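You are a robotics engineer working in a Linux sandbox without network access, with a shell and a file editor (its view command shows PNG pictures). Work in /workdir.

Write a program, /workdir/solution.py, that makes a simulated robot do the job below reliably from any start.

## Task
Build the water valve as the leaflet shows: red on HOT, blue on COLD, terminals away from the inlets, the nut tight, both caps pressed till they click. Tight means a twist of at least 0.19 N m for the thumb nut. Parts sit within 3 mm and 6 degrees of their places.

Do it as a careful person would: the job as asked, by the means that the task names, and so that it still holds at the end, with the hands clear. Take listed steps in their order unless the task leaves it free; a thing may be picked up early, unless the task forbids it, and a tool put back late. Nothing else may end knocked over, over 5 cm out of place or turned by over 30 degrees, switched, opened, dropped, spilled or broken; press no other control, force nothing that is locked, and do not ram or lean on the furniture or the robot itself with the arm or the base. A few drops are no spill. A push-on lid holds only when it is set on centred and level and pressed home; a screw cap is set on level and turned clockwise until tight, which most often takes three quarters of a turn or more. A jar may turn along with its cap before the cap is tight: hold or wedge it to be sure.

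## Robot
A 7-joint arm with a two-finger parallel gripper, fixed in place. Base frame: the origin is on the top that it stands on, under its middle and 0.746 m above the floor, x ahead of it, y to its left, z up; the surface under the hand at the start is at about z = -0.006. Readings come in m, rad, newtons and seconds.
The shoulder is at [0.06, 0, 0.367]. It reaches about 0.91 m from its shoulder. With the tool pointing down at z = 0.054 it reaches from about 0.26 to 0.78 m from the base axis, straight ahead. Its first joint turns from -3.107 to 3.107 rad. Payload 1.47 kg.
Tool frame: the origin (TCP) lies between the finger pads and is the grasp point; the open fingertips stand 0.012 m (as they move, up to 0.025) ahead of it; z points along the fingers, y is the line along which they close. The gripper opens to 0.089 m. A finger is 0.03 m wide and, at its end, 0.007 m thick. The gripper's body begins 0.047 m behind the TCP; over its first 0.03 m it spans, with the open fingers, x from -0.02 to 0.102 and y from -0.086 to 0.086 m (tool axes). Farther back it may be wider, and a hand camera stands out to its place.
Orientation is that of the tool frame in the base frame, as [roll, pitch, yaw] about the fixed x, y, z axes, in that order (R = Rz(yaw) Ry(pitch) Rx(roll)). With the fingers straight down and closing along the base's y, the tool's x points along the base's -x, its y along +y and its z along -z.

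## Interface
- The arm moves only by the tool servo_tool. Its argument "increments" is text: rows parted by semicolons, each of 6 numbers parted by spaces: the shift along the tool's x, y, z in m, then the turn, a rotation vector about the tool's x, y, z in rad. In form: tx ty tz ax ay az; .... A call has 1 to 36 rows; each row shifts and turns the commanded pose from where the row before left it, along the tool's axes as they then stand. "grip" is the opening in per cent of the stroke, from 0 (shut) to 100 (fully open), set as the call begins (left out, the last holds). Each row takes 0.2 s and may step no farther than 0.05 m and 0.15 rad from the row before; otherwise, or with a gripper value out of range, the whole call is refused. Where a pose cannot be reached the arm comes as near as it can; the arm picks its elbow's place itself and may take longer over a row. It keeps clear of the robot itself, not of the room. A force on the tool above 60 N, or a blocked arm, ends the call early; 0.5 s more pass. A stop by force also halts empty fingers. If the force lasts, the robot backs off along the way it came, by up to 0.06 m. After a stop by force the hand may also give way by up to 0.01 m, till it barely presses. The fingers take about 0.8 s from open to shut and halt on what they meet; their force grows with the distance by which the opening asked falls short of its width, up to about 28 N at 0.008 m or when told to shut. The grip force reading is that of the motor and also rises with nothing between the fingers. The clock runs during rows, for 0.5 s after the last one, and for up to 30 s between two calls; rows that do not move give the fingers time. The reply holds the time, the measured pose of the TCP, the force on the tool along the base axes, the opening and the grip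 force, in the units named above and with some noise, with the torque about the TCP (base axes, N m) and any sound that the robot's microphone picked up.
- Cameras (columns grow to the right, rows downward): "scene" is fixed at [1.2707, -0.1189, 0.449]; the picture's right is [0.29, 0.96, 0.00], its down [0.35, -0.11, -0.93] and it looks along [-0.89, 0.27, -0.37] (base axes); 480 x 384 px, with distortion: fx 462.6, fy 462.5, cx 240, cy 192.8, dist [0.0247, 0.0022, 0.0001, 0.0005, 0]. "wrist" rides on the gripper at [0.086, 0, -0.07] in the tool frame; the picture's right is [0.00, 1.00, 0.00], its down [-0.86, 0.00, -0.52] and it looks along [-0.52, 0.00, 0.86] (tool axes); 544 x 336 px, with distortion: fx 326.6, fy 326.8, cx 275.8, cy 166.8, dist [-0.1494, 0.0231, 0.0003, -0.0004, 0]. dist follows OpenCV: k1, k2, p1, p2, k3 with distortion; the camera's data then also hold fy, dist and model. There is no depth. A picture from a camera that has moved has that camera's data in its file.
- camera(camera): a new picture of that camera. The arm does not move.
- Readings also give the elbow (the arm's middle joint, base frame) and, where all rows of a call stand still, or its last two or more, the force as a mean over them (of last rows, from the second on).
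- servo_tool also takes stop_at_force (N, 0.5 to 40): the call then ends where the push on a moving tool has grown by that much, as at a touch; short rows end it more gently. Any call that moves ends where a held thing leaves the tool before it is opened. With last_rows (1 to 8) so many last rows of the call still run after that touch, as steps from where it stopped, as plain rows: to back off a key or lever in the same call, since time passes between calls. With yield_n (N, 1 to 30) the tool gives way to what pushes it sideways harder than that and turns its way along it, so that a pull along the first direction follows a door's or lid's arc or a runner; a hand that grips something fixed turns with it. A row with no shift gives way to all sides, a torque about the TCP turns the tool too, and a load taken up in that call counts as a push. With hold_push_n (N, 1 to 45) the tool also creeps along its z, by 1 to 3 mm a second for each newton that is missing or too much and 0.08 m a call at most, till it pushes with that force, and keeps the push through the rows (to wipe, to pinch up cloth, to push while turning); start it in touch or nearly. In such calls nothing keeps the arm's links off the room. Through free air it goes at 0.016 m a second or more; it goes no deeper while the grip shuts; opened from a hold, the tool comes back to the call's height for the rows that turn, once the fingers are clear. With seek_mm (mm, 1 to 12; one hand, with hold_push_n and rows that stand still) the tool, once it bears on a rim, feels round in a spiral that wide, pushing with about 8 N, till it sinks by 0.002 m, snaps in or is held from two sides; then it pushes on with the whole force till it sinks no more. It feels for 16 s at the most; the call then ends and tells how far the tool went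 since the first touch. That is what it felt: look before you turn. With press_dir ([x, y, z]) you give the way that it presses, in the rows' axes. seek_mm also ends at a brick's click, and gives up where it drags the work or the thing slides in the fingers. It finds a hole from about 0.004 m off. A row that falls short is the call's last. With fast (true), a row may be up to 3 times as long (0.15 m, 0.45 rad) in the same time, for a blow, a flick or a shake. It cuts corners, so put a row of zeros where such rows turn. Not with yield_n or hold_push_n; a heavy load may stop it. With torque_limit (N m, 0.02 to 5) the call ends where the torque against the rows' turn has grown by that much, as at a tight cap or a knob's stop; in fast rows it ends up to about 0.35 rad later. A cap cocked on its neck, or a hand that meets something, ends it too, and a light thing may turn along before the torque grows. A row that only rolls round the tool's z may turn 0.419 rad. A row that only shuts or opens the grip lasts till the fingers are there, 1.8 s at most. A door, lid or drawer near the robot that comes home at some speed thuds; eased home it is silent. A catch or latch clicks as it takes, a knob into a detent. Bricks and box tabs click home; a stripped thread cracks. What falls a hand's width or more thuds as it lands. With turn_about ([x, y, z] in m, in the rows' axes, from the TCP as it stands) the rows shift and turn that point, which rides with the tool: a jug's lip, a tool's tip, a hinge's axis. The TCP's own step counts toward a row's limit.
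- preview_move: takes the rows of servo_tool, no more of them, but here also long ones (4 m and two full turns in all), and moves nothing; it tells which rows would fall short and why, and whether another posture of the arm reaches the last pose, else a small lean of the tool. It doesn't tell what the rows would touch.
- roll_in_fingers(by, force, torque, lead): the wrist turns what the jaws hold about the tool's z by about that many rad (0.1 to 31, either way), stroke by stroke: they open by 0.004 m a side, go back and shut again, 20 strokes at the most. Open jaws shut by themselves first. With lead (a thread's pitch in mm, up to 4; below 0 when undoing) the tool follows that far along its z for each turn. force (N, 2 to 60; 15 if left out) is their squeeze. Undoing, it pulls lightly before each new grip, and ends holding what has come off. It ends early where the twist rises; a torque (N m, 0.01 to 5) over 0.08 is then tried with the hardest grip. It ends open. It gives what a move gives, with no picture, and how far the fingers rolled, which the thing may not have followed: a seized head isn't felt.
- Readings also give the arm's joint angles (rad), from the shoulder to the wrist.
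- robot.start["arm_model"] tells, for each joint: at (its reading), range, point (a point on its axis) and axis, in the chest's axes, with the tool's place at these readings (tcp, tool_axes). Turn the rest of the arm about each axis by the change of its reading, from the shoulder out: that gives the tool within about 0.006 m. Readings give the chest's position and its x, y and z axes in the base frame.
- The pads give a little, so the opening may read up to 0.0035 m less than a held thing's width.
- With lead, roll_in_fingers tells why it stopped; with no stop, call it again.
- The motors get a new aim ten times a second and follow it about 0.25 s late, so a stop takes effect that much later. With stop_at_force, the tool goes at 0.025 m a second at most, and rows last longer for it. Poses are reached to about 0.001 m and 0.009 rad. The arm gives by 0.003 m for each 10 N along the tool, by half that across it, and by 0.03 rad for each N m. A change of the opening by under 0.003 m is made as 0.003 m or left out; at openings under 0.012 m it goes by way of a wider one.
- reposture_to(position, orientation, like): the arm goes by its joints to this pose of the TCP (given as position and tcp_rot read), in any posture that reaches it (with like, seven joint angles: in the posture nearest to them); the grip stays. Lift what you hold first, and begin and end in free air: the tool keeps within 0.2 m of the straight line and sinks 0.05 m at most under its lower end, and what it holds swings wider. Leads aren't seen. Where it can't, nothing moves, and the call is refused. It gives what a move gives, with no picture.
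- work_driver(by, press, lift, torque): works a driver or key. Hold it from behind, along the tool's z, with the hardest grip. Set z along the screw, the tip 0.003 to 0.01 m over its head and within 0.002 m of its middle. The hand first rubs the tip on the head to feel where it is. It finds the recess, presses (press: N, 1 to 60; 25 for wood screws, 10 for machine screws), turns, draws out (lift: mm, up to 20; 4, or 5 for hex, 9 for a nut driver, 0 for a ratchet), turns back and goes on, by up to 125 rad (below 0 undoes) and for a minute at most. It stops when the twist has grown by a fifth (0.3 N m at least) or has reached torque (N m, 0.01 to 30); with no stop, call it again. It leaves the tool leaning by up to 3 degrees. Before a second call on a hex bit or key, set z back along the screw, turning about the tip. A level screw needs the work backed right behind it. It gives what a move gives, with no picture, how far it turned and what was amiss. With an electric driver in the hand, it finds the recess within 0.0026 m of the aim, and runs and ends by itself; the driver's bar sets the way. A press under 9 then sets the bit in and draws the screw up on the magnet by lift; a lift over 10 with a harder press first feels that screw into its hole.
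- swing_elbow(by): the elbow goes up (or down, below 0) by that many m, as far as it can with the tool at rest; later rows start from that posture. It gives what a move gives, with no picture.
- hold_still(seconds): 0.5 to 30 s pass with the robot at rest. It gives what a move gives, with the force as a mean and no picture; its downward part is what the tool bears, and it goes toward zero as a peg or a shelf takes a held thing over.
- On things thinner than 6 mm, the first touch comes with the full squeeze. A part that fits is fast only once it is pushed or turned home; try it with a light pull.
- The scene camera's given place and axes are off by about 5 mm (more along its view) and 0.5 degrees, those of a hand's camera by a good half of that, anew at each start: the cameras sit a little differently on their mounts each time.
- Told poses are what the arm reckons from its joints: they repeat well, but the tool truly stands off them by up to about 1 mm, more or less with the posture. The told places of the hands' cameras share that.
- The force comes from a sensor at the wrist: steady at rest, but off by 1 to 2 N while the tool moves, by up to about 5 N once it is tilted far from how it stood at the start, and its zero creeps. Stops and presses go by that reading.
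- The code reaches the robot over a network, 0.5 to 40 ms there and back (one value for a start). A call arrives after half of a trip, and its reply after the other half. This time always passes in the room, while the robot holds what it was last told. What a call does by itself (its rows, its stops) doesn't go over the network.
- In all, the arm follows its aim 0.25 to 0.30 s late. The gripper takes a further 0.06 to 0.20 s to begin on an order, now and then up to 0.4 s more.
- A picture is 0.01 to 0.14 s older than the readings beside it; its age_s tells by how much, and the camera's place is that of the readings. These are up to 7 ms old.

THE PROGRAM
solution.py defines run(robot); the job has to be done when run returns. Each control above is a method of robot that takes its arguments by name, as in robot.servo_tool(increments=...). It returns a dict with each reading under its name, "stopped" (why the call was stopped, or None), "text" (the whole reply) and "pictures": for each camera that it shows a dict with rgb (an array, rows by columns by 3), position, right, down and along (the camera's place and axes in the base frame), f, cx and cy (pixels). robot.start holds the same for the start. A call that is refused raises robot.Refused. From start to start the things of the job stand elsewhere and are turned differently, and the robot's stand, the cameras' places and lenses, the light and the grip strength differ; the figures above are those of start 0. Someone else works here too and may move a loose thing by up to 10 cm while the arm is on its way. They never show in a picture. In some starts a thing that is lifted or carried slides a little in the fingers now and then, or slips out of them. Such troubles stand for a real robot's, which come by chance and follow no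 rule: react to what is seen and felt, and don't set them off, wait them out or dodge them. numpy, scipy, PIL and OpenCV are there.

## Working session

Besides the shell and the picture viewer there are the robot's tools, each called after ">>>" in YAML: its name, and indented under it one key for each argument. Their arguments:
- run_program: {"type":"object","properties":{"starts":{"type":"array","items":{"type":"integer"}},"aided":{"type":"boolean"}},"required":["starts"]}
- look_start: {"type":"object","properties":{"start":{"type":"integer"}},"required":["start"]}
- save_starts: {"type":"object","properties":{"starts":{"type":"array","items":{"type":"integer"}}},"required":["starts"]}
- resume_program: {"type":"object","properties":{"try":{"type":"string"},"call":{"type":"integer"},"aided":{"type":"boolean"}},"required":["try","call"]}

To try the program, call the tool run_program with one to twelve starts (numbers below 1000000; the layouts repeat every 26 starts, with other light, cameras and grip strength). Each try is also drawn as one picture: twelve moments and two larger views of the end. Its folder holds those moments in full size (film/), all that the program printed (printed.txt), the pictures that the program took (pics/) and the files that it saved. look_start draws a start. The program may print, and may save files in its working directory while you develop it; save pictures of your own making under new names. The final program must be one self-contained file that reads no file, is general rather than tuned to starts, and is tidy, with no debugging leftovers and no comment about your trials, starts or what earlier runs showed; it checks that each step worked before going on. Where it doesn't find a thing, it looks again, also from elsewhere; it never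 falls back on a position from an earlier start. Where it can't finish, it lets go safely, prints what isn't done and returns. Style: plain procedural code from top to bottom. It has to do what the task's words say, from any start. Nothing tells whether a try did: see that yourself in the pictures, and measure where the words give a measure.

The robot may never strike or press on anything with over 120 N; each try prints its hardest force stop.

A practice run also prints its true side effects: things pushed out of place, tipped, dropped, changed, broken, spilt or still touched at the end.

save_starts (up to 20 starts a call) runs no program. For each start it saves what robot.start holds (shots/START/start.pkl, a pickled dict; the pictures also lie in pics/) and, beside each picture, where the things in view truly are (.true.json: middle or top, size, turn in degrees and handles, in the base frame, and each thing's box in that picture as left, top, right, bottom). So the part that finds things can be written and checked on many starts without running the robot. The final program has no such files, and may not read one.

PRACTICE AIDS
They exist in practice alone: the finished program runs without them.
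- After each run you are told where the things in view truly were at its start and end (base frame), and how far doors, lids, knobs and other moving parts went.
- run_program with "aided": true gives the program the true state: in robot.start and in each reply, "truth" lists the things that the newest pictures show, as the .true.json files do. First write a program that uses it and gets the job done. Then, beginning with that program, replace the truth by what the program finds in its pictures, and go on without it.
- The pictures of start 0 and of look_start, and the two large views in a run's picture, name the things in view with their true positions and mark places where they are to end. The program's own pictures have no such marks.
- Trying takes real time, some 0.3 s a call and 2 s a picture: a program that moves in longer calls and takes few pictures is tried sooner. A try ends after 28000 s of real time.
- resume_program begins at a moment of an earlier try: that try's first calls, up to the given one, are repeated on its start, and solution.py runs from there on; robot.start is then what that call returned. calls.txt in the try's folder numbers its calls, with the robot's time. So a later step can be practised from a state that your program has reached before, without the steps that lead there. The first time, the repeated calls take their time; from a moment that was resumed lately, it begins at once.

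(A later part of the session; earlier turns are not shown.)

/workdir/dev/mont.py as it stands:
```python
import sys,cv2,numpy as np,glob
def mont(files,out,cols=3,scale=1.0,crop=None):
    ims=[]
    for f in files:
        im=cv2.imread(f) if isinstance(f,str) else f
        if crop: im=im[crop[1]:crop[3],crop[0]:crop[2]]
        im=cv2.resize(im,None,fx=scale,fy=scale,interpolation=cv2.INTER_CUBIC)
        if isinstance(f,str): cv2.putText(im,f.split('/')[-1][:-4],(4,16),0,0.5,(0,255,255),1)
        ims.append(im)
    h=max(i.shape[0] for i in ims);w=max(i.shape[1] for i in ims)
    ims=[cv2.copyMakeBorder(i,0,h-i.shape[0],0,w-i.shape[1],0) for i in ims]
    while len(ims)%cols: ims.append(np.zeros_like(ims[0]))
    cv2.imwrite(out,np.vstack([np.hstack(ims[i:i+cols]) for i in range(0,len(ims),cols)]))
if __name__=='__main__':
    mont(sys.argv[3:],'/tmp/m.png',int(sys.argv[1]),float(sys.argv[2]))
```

```bash
cd /workdir/runs/005_start0; cut -c1-230 printed.txt | sed 's/F \[.*None//' | head -50; cd ../../dev; cat > /tmp/a.py <<'E'
import pickle,cv2,sys
sys.path.insert(0,'/workdir/dev')
from mont import mont
L=pickle.load(open('/workdir/runs/005_start0/log.pkl','rb'))
def ims(t): return [r['pictures']['wrist']['rgb'][::-1,::-1,::-1].copy() for tag,r,_ in L if tag in t]
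mont(ims(['leaf']),'/tmp/m.png',2,1.8)
mont(ims(['body']),'/tmp/m2.png',4,1.5,(100,0,440,336))
E
python3 /tmp/a.py
```

```text
mv [0.4  0.2  0.33] 0 0.0 err [-0.4 -0.6  0.7] [-0.0006  0.     -0.0006]  t 2.5 q [0.801, -0.262, -0.25, 2.295, -0.072, 1.103, -2.55]
mv [0.4 0.2 0.3] 1.75 0.0 err [ 0.1 -0.2 -0.3] [-0.0036  0.002  -0.0003]  t 11.4 q [0.323, -0.222, 0.199, 2.351, 0.049, 1.011, 1.887]
mv [0.3715 0.4088 0.269 ] 1.75 0.44 err [-0.5 -0.6  0.2] [-0.0006  0.0023 -0.0048]  t 13.3 q [0.49, 0.072, 0.337, 2.232, 0.548, 0.644, 1.803]
mv [0.4897 0.4296 0.269 ] 1.75 0.44 err [ 0.9 -0.4 -0.2] [0.0039 0.0023 0.0007]  t 15.0 q [0.452, 0.387, 0.258, 1.81, 0.403, 0.775, 1.813]
mv [0.6079 0.4505 0.269 ] 1.75 0.44 err [-0.3 -0.5 -0.9] [-0.004  -0.0017  0.0034]  t 16.5 q [0.452, 0.785, 0.197, 1.176, 0.307, 1.035, 1.843]
mv [0.3819 0.3497 0.159 ] 1.75 0.44 err [ 0.2  0.9 -0.5] [ 0.0055  0.0003 -0.0002]  t 18.6 q [0.354, 0.244, 0.408, 2.381, 0.761, 0.391, 1.449]
mv [0.5001 0.3705 0.159 ] 1.75 0.44 err [ 0.6 -0.3  0. ] [-0.002  -0.0037  0.0034]  t 20.1 q [0.361, 0.508, 0.262, 1.963, 0.529, 0.571, 1.546]
mv [0.6183 0.3914 0.159 ] 1.75 0.44 err [-0.6  1.  -0.2] [-0.0003  0.0023 -0.0084]  t 21.4 q [0.386, 0.838, 0.171, 1.389, 0.394, 0.822, 1.625]
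mv [0.45 0.2  0.25] 1.75 0.0 err [-0.6  0.9  0.8] [-0.0016 -0.002  -0.0003]  t 23.7 q [0.48, -0.003, -0.005, 2.279, 0.003, 0.869, 1.868]
mv [0.458  0.1576 0.1499] 1.57 0 err [-0.3 -0.7 -0.2] [0.0006 0.     0.0072]  t 25.0 q [0.426, 0.182, -0.049, 2.402, 0.017, 0.559, 1.941]
mv [0.4774 0.1688 0.1499] 2.62 0 err [-0.2  0.2  0. ] [-0.0036  0.002   0.0004]  t 27.6 q [0.304, 0.241, 0.082, 2.314, -0.04, 0.588, 0.937]
mv [0.4774 0.1912 0.1499] 3.67 0 err [0.5 0.  0. ] [ 0.0016 -0.     -0.0034]  t 30.1 q [0.185, 0.271, 0.241, 2.281, -0.11, 0.6, -0.019]
mv [0.458  0.2024 0.1499] 4.71 0 err [0.  0.4 0. ] [-0.0016  0.002   0.0018]  t 32.6 q [0.054, 0.25, 0.408, 2.33, -0.178, 0.586, -0.969]
mv [0.4386 0.1912 0.1499] 5.76 0 err [ 0.2 -0.8 -0.1] [ 0.0036 -0.003  -0.    ]  t 35.1 q [-0.117, 0.206, 0.571, 2.41, -0.216, 0.571, -1.991]
mv [0.4816 0.1664 0.1391] 5.76 -0.44 err [-0.2  0.5 -0.5] [-0.0057  0.0057 -0.0018]  t 36.7 q [-0.302, 0.543, 0.586, 2.005, 0.026, 0.988, -2.374]
mv [0.458  0.1528 0.1391] 4.71 -0.44 err [ 0.1 -0.3  0.2] [ 0.0019 -0.0053 -0.0029]  t 39.2 q [-0.422, 0.251, 0.661, 2.466, 0.637, 0.461, -1.93]
mv [0.4344 0.1664 0.1391] 3.67 -0.44 err [-0.  -0.1  0.3] [-0.0009  0.0017  0.0033]  t 41.8 q [0.258, 0.209, 0.333, 2.442, 2.189, -0.11, -2.161]
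mv [0.4344 0.1936 0.1391] 2.62 -0.44 err [-0.3  0.4 -0.2] [0.0014 0.0017 0.0004]  t 44.3 q [1.15, 0.545, -0.412, 2.039, 2.705, -0.529, -1.443]
mv [0.458  0.2072 0.1391] 1.57 -0.44 err [ 0.   0.5 -0.4] [-0.0058 -0.0003 -0.0016]  t 46.8 q [0.658, 0.932, 0.044, 1.344, 2.749, -1.19, -0.674]
mv [0.458  0.1144 0.1391] 1.57 0.52 err [ 0.2 -0.1  0.5] [ 0.0042 -0.0014 -0.0076]  t 49.1 q [-0.798, 0.883, 1.025, 1.923, 2.822, -0.67, -1.319]
mv [0.5044 0.1336 0.1391] 2.36 0.52 err [ 0.1 -0.1 -0.6] [ 0.0014 -0.0024  0.0014]  t 67.6 q [-0.899, 1.033, 1.182, 1.934, -0.553, 1.124, 1.321]
mv [0.5236 0.18   0.1391] 3.14 0.52 err [-0.1  0.5 -0.1] [-0.0011 -0.0014  0.0043]  t 69.8 q [-0.457, 1.161, 1.145, 1.489, -0.709, 1.583, 0.791]
mv [0.45 0.2  0.25] 3.14 0.0 err [ 0.  -1.   0.3] [ 0.0016  0.004  -0.003 ]  t 71.5 q [-1.012, 0.756, 1.662, 2.224, -0.84, 1.166, 1.091]
mv [0.1804 0.2954 0.0615] 3.1 0 err [-0.6 -0.3 -0.6] [-0.0036  0.     -0.0064]  t 74.0 q [-0.15, 0.67, 1.084, 2.637, -1.344, 0.599, 2.161]
mv [0.1773 0.2682 0.0634] 4.3 -0.4 err [ 0.1 -0.2  0.5] [0.0013 0.001  0.0079]  t 76.9 q [-0.297, 0.562, 1.051, 2.806, -2.445, 0.426, 1.883]
mv [0.1951 0.2889 0.0615] 5.5 0 err [0.4 0.9 0. ] [-0.0016 -0.002  -0.0044]  t 80.0 q [0.199, 0.387, 0.726, 2.681, -1.018, 0.302, -0.48]
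mv [0.1514 0.3115 0.0666] 5.87 0.55 err [-0.4 -0.4  0. ] [-0.0002  0.002  -0.0012]  t 82.0 q [0.756, 0.483, 0.747, 2.498, -1.168, 0.942, -0.22]
mv [0.189 0.295 0.163] 4.3 0.0 err [-0.1  0.1  0.5] [0.0036 0.002  0.0046]  t 85.5 q [0.347, -0.243, 0.869, 2.758, 0.353, 0.567, -0.253]
mv [0.4788 0.0655 0.0635] 2.08 0 err [ 1.  -0.7  0.9] [-0.0036  0.003  -0.0007]  t 90.0 q [-0.14, 0.443, 0.25, 2.388, -0.337, 0.344, 1.466]
mv [0.454  0.054  0.0654] 3.28 -0.4 err [-0.4  0.8 -0.3] [-0.0037  0.003   0.0003]  t 93.0 q [-0.257, 0.442, 0.258, 2.381, -2.571, 0.077, 2.384]
mv [0.481  0.0497 0.0635] 4.48 0 err [-0.2 -0.4 -0.2] [0.0006 0.005  0.0023]  t 96.0 q [0.358, 0.78, -0.375, 1.798, -2.691, -0.649, 1.525]
mv [0.4775 0.0986 0.0686] 4.85 0.55 err [  8.6 -14.6  12.2] [0.     0.0525 0.0398]  t 97.9 q [1.058, 1.141, -0.932, 1.618, -2.676, -0.866, 1.592]
mv [0.483 0.058 0.165] 3.28 0.0 err [ -7.2  19.6 -10.5] [-0.0571 -0.0249 -0.0395]  t 101.5 q [0.972, 0.939, -1.166, 1.843, -2.217, -1.07, 2.409]
mv [0.4205 0.0268 0.0655] 1.99 0 err [4.1 4.2 6.1] [ 0.0067  0.0017 -0.0899]  t 104.4 q [1.084, 1.499, -1.41, 2.224, -1.524, -1.398, 3.061]
mv [0.3948 0.0175 0.0674] 3.19 -0.4 err [-0.7  0.2  0.7] [-0.0009  0.     -0.0017]  t 107.1 q [1.246, 1.45, -1.274, 2.745, -0.932, -1.36, 1.489]
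mv [0.4213 0.0108 0.0655] 4.39 0 err [ 1.2  0.4 -0.1] [-0.0004  0.002  -0.0028]  t 110.0 q [0.997, 1.344, -1.326, 2.229, -1.606, -1.243, 0.688]
mv [0.4219 0.06   0.0706] 4.76 0.55 err [0.  0.4 0. ] [0.0017 0.     0.0018]  t 112.0 q [1.415, 1.62, -1.429, 1.979, -1.95, -1.164, 1.075]
mv [0.424 0.019 0.167] 3.19 0.0 err [ 0.  -0.3 -0.2] [ 0.0036  0.003  -0.0039]  t 115.5 q [1.073, 1.159, -1.527, 2.203, -1.883, -1.3, 2.009]
mv [0.3311 0.0356 0.0935] 2.04 0 err [-0.1 -0.4  0.3] [-0.0046 -0.      0.0025]  t 118.2 q [1.283, 1.274, -1.438, 2.608, -1.618, -1.248, 2.948]
mv [0.3059 0.025  0.0954] 3.24 -0.4 err [-0.6 -0.   0.1] [-0.0046  0.001   0.0023]  t 121.2 q [1.396, 1.36, -1.276, 3.077, -0.894, -1.438, 1.288]
mv [0.3327 0.0197 0.0935] 4.44 0 err [ 0.5  1.  -0.7] [ 0.0056  0.002  -0.0025]  t 124.1 q [1.218, 1.264, -1.431, 2.604, -1.616, -1.241, 0.482]
mv [0.3309 0.0688 0.0986] 4.81 0.55 err [-0.6 -0.4  0.6] [-0.0032 -0.003   0.0055]  t 126.0 q [1.754, 1.58, -1.473, 2.356, -1.944, -1.164, 0.979]
mv [0.335 0.028 0.195] 3.24 0.0 err [ 0.4 -0.1 -0.2] [-0.0004  0.002   0.0005]  t 129.6 q [1.346, 1.14, -1.754, 2.536, -1.965, -1.318, 1.859]
mv [0.5716 0.0924 0.0685] 2.1 0 err [-64.7 -16.9  33.5] [-0.001  -0.0039 -0.3087]  t 131.9 q [0.977, 1.562, -1.518, 1.785, -1.569, -1.522, 3.061]
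mv [0.5471 0.0802 0.0704] 3.3 -0.4 err [ 0.1 -0.1 -0. ] [ 0.0006  0.002  -0.0053]  t 134.4 q [1.096, 1.496, -1.375, 2.107, -1.143, -1.227, 1.859]
mv [0.5742 0.0766 0.0685] 4.5 0 err [0.8 0.5 0.1] [0.0036 0.     0.0003]  t 137.3 q [0.716, 1.491, -1.325, 1.312, -1.714, -1.358, 1.206]
mv [0.5694 0.1255 0.0736] 4.87 0.55 err [-0.2  0.4 -0.6] [-0.0008 -0.001   0.0045]  t 139.2 q [0.906, 1.7, -1.546, 0.948, -2.03, -1.379, 1.447]
mv [0.576 0.085 0.17 ] 3.3 0.0 err [-0.3 -0.4  1.1] [-0.0016 -0.002  -0.0007]  t 142.8 q [0.7, 1.218, -1.234, 1.274, -2.016, -1.375, 2.508]
mv [0.5894 0.0418 0.0655] 2.01 0 err [-6.  20.7 50. ] [ 6.000e-04 -3.400e-03 -6.213e-01]  t 144.7 q [0.691, 1.58, -1.569, 1.283, -1.562, -1.569, 3.065]
mv [0.5638 0.0321 0.0674] 3.21 -0.4 err [ 0.3  0.1 -0.1] [ 0.0013 -0.     -0.0021]  t 146.6 q [0.972, 1.508, -1.377, 2.049, -1.152, -1.22, 1.895]
```

View /tmp/m.png

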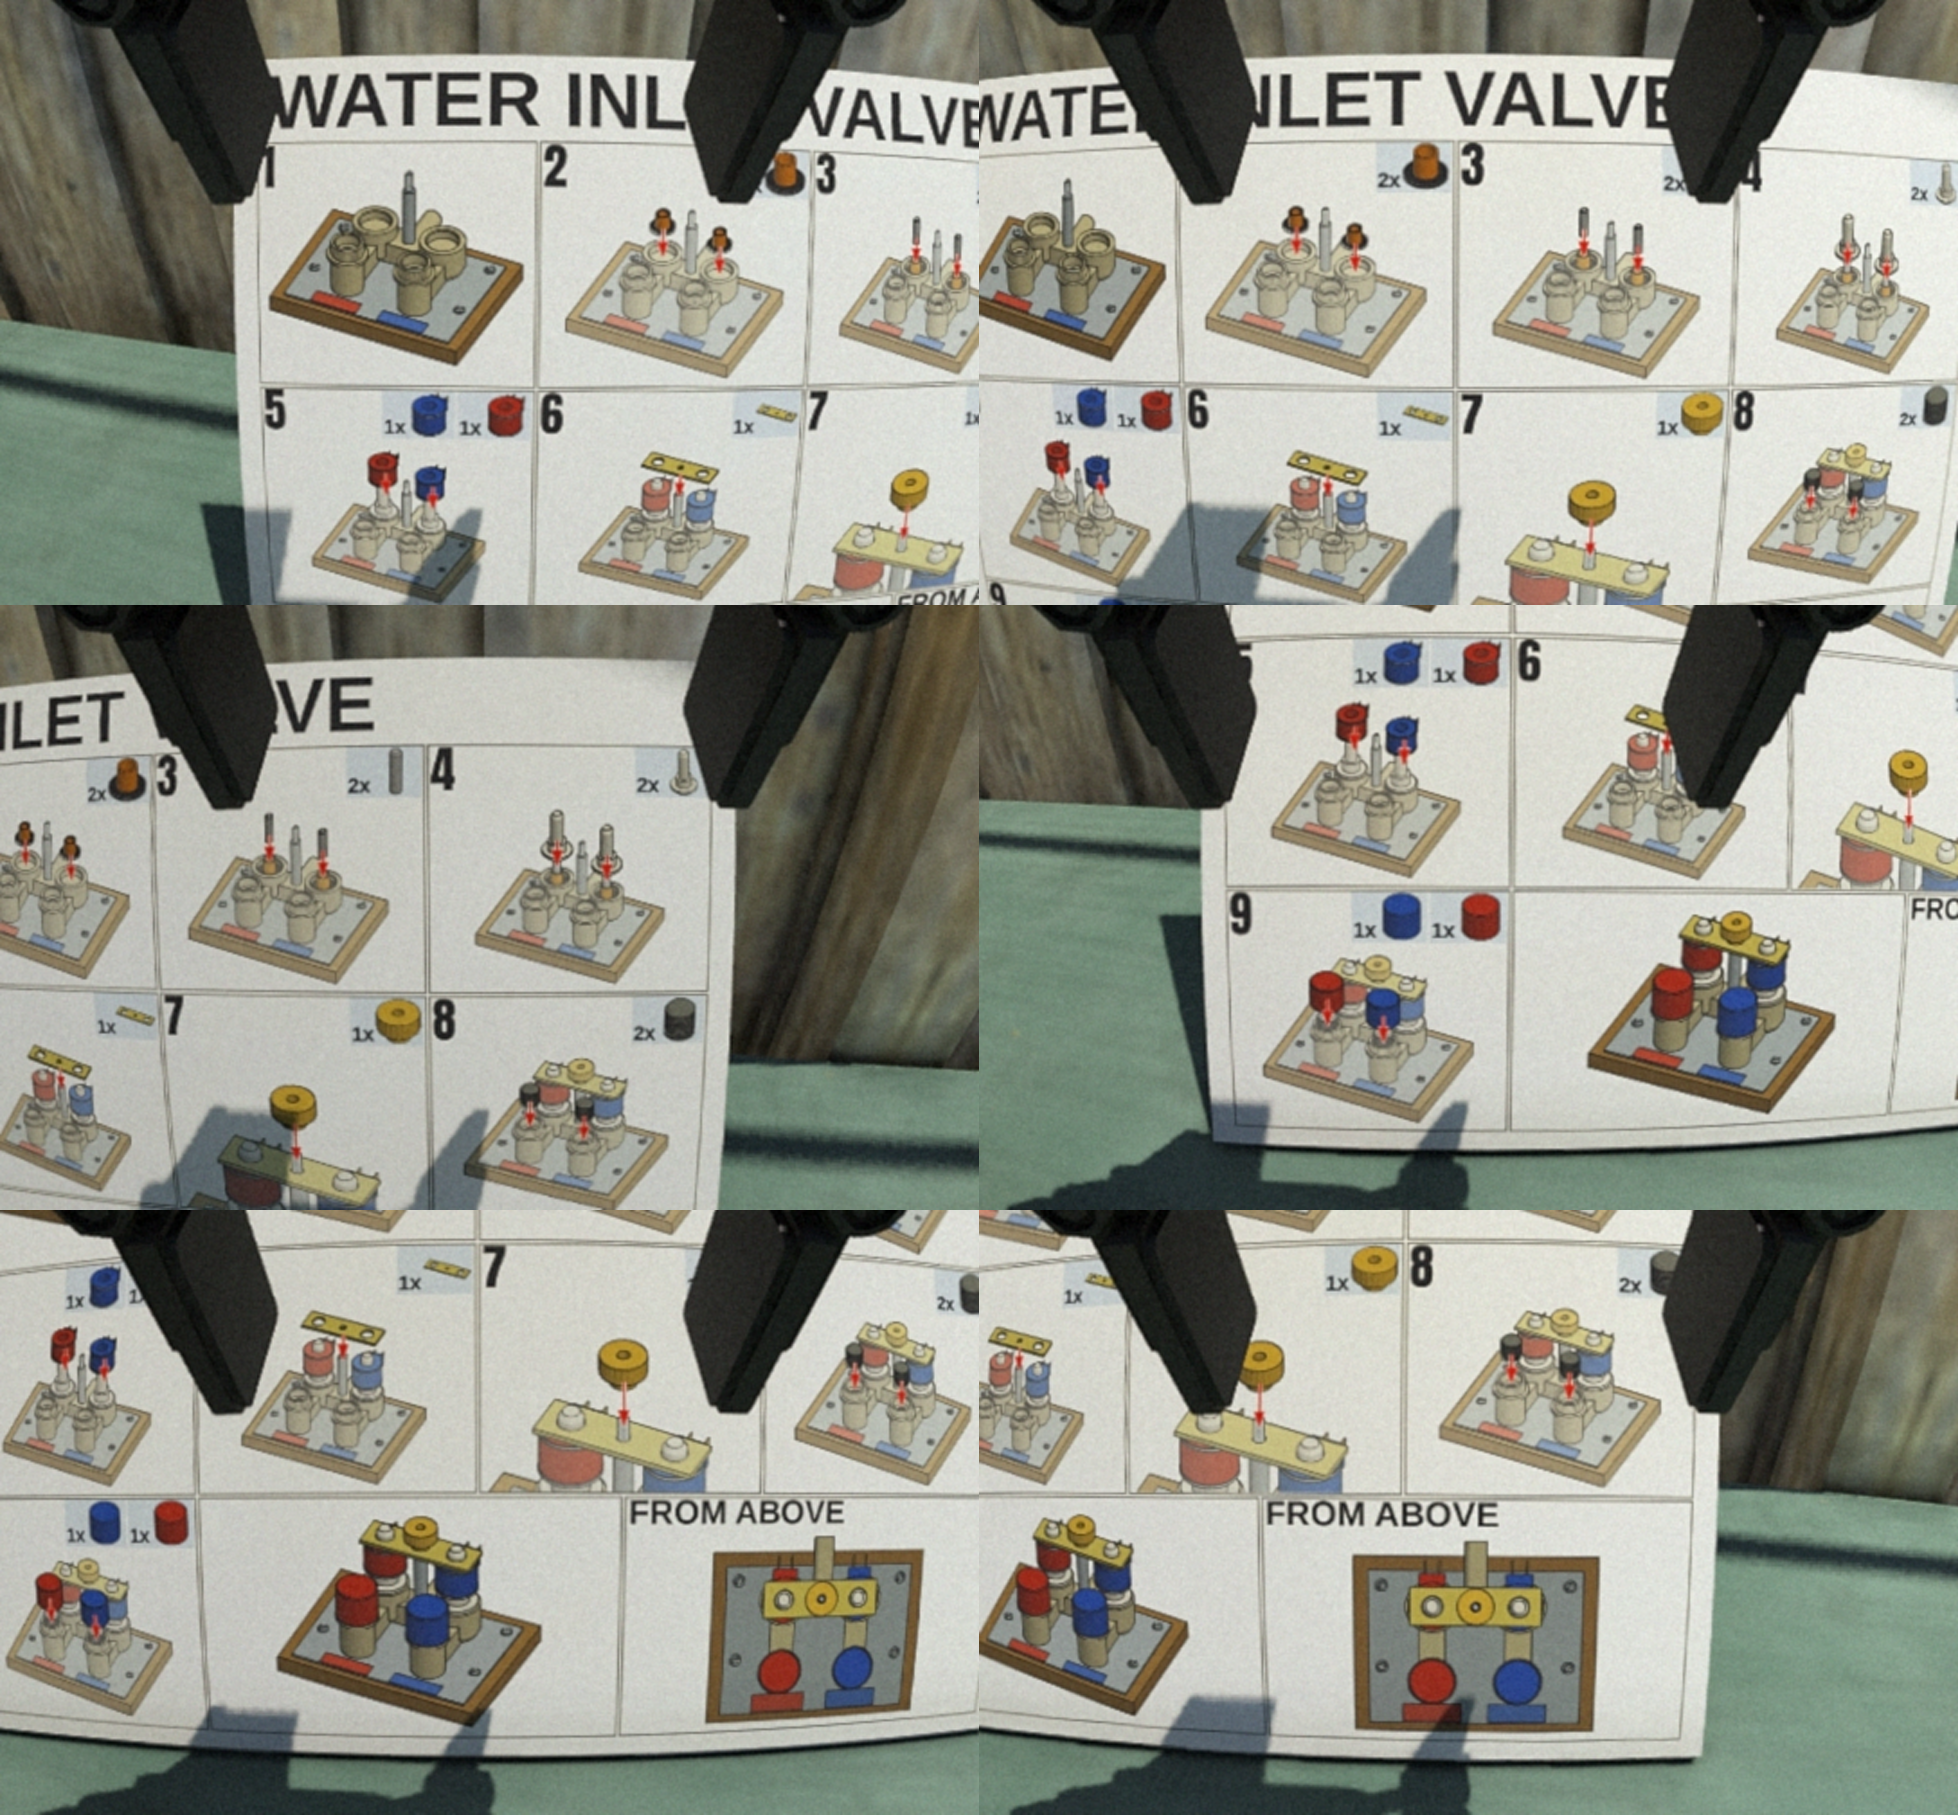

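View /tmp/m2.png

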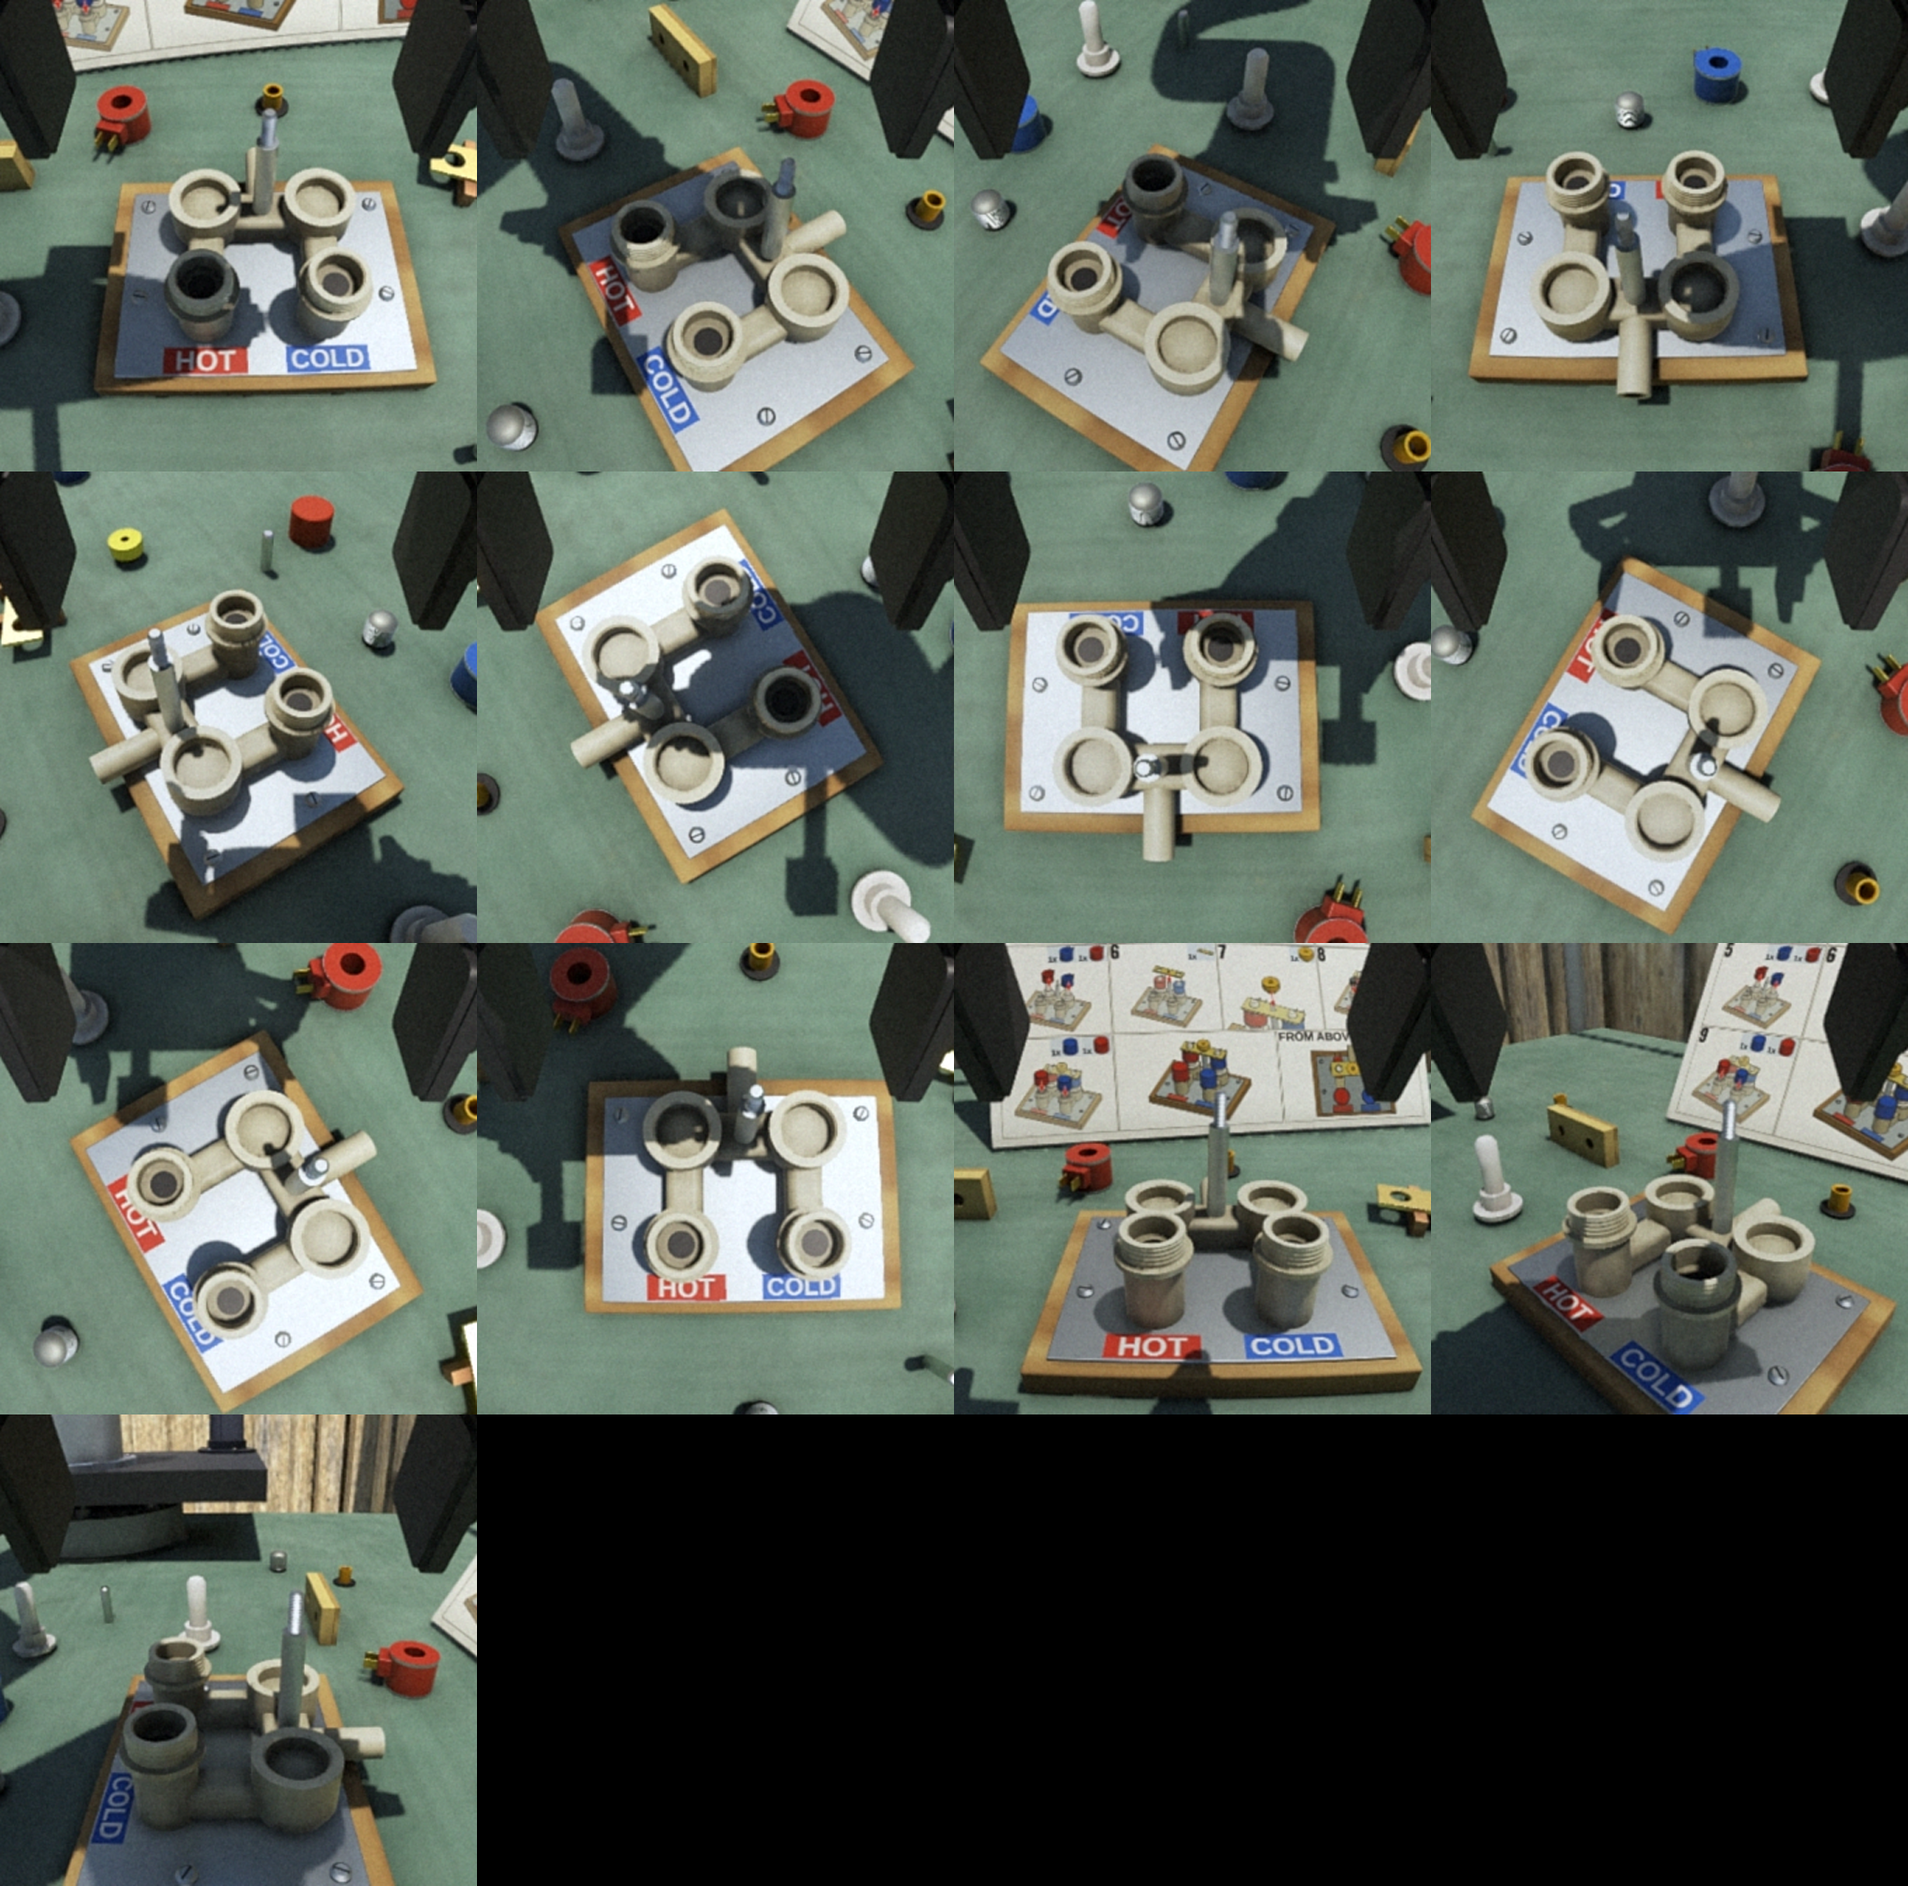

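```bash
cd /workdir/dev; cat > /tmp/a.py <<'E'
import pickle,cv2,sys
sys.path.insert(0,'/workdir/dev')
from mont import mont
L=pickle.load(open('/workdir/runs/005_start0/log.pkl','rb'))
def ims(t): return [r['pictures']['wrist']['rgb'][::-1,::-1,::-1].copy() for tag,r,_ in L if tag in t]
mont(ims(['dia','scr','sol','tube','plu','cap']),'/tmp/m.png',4,2.4,(180,105,356,255))
E
python3 /tmp/a.py
```

```text
(no output)
```

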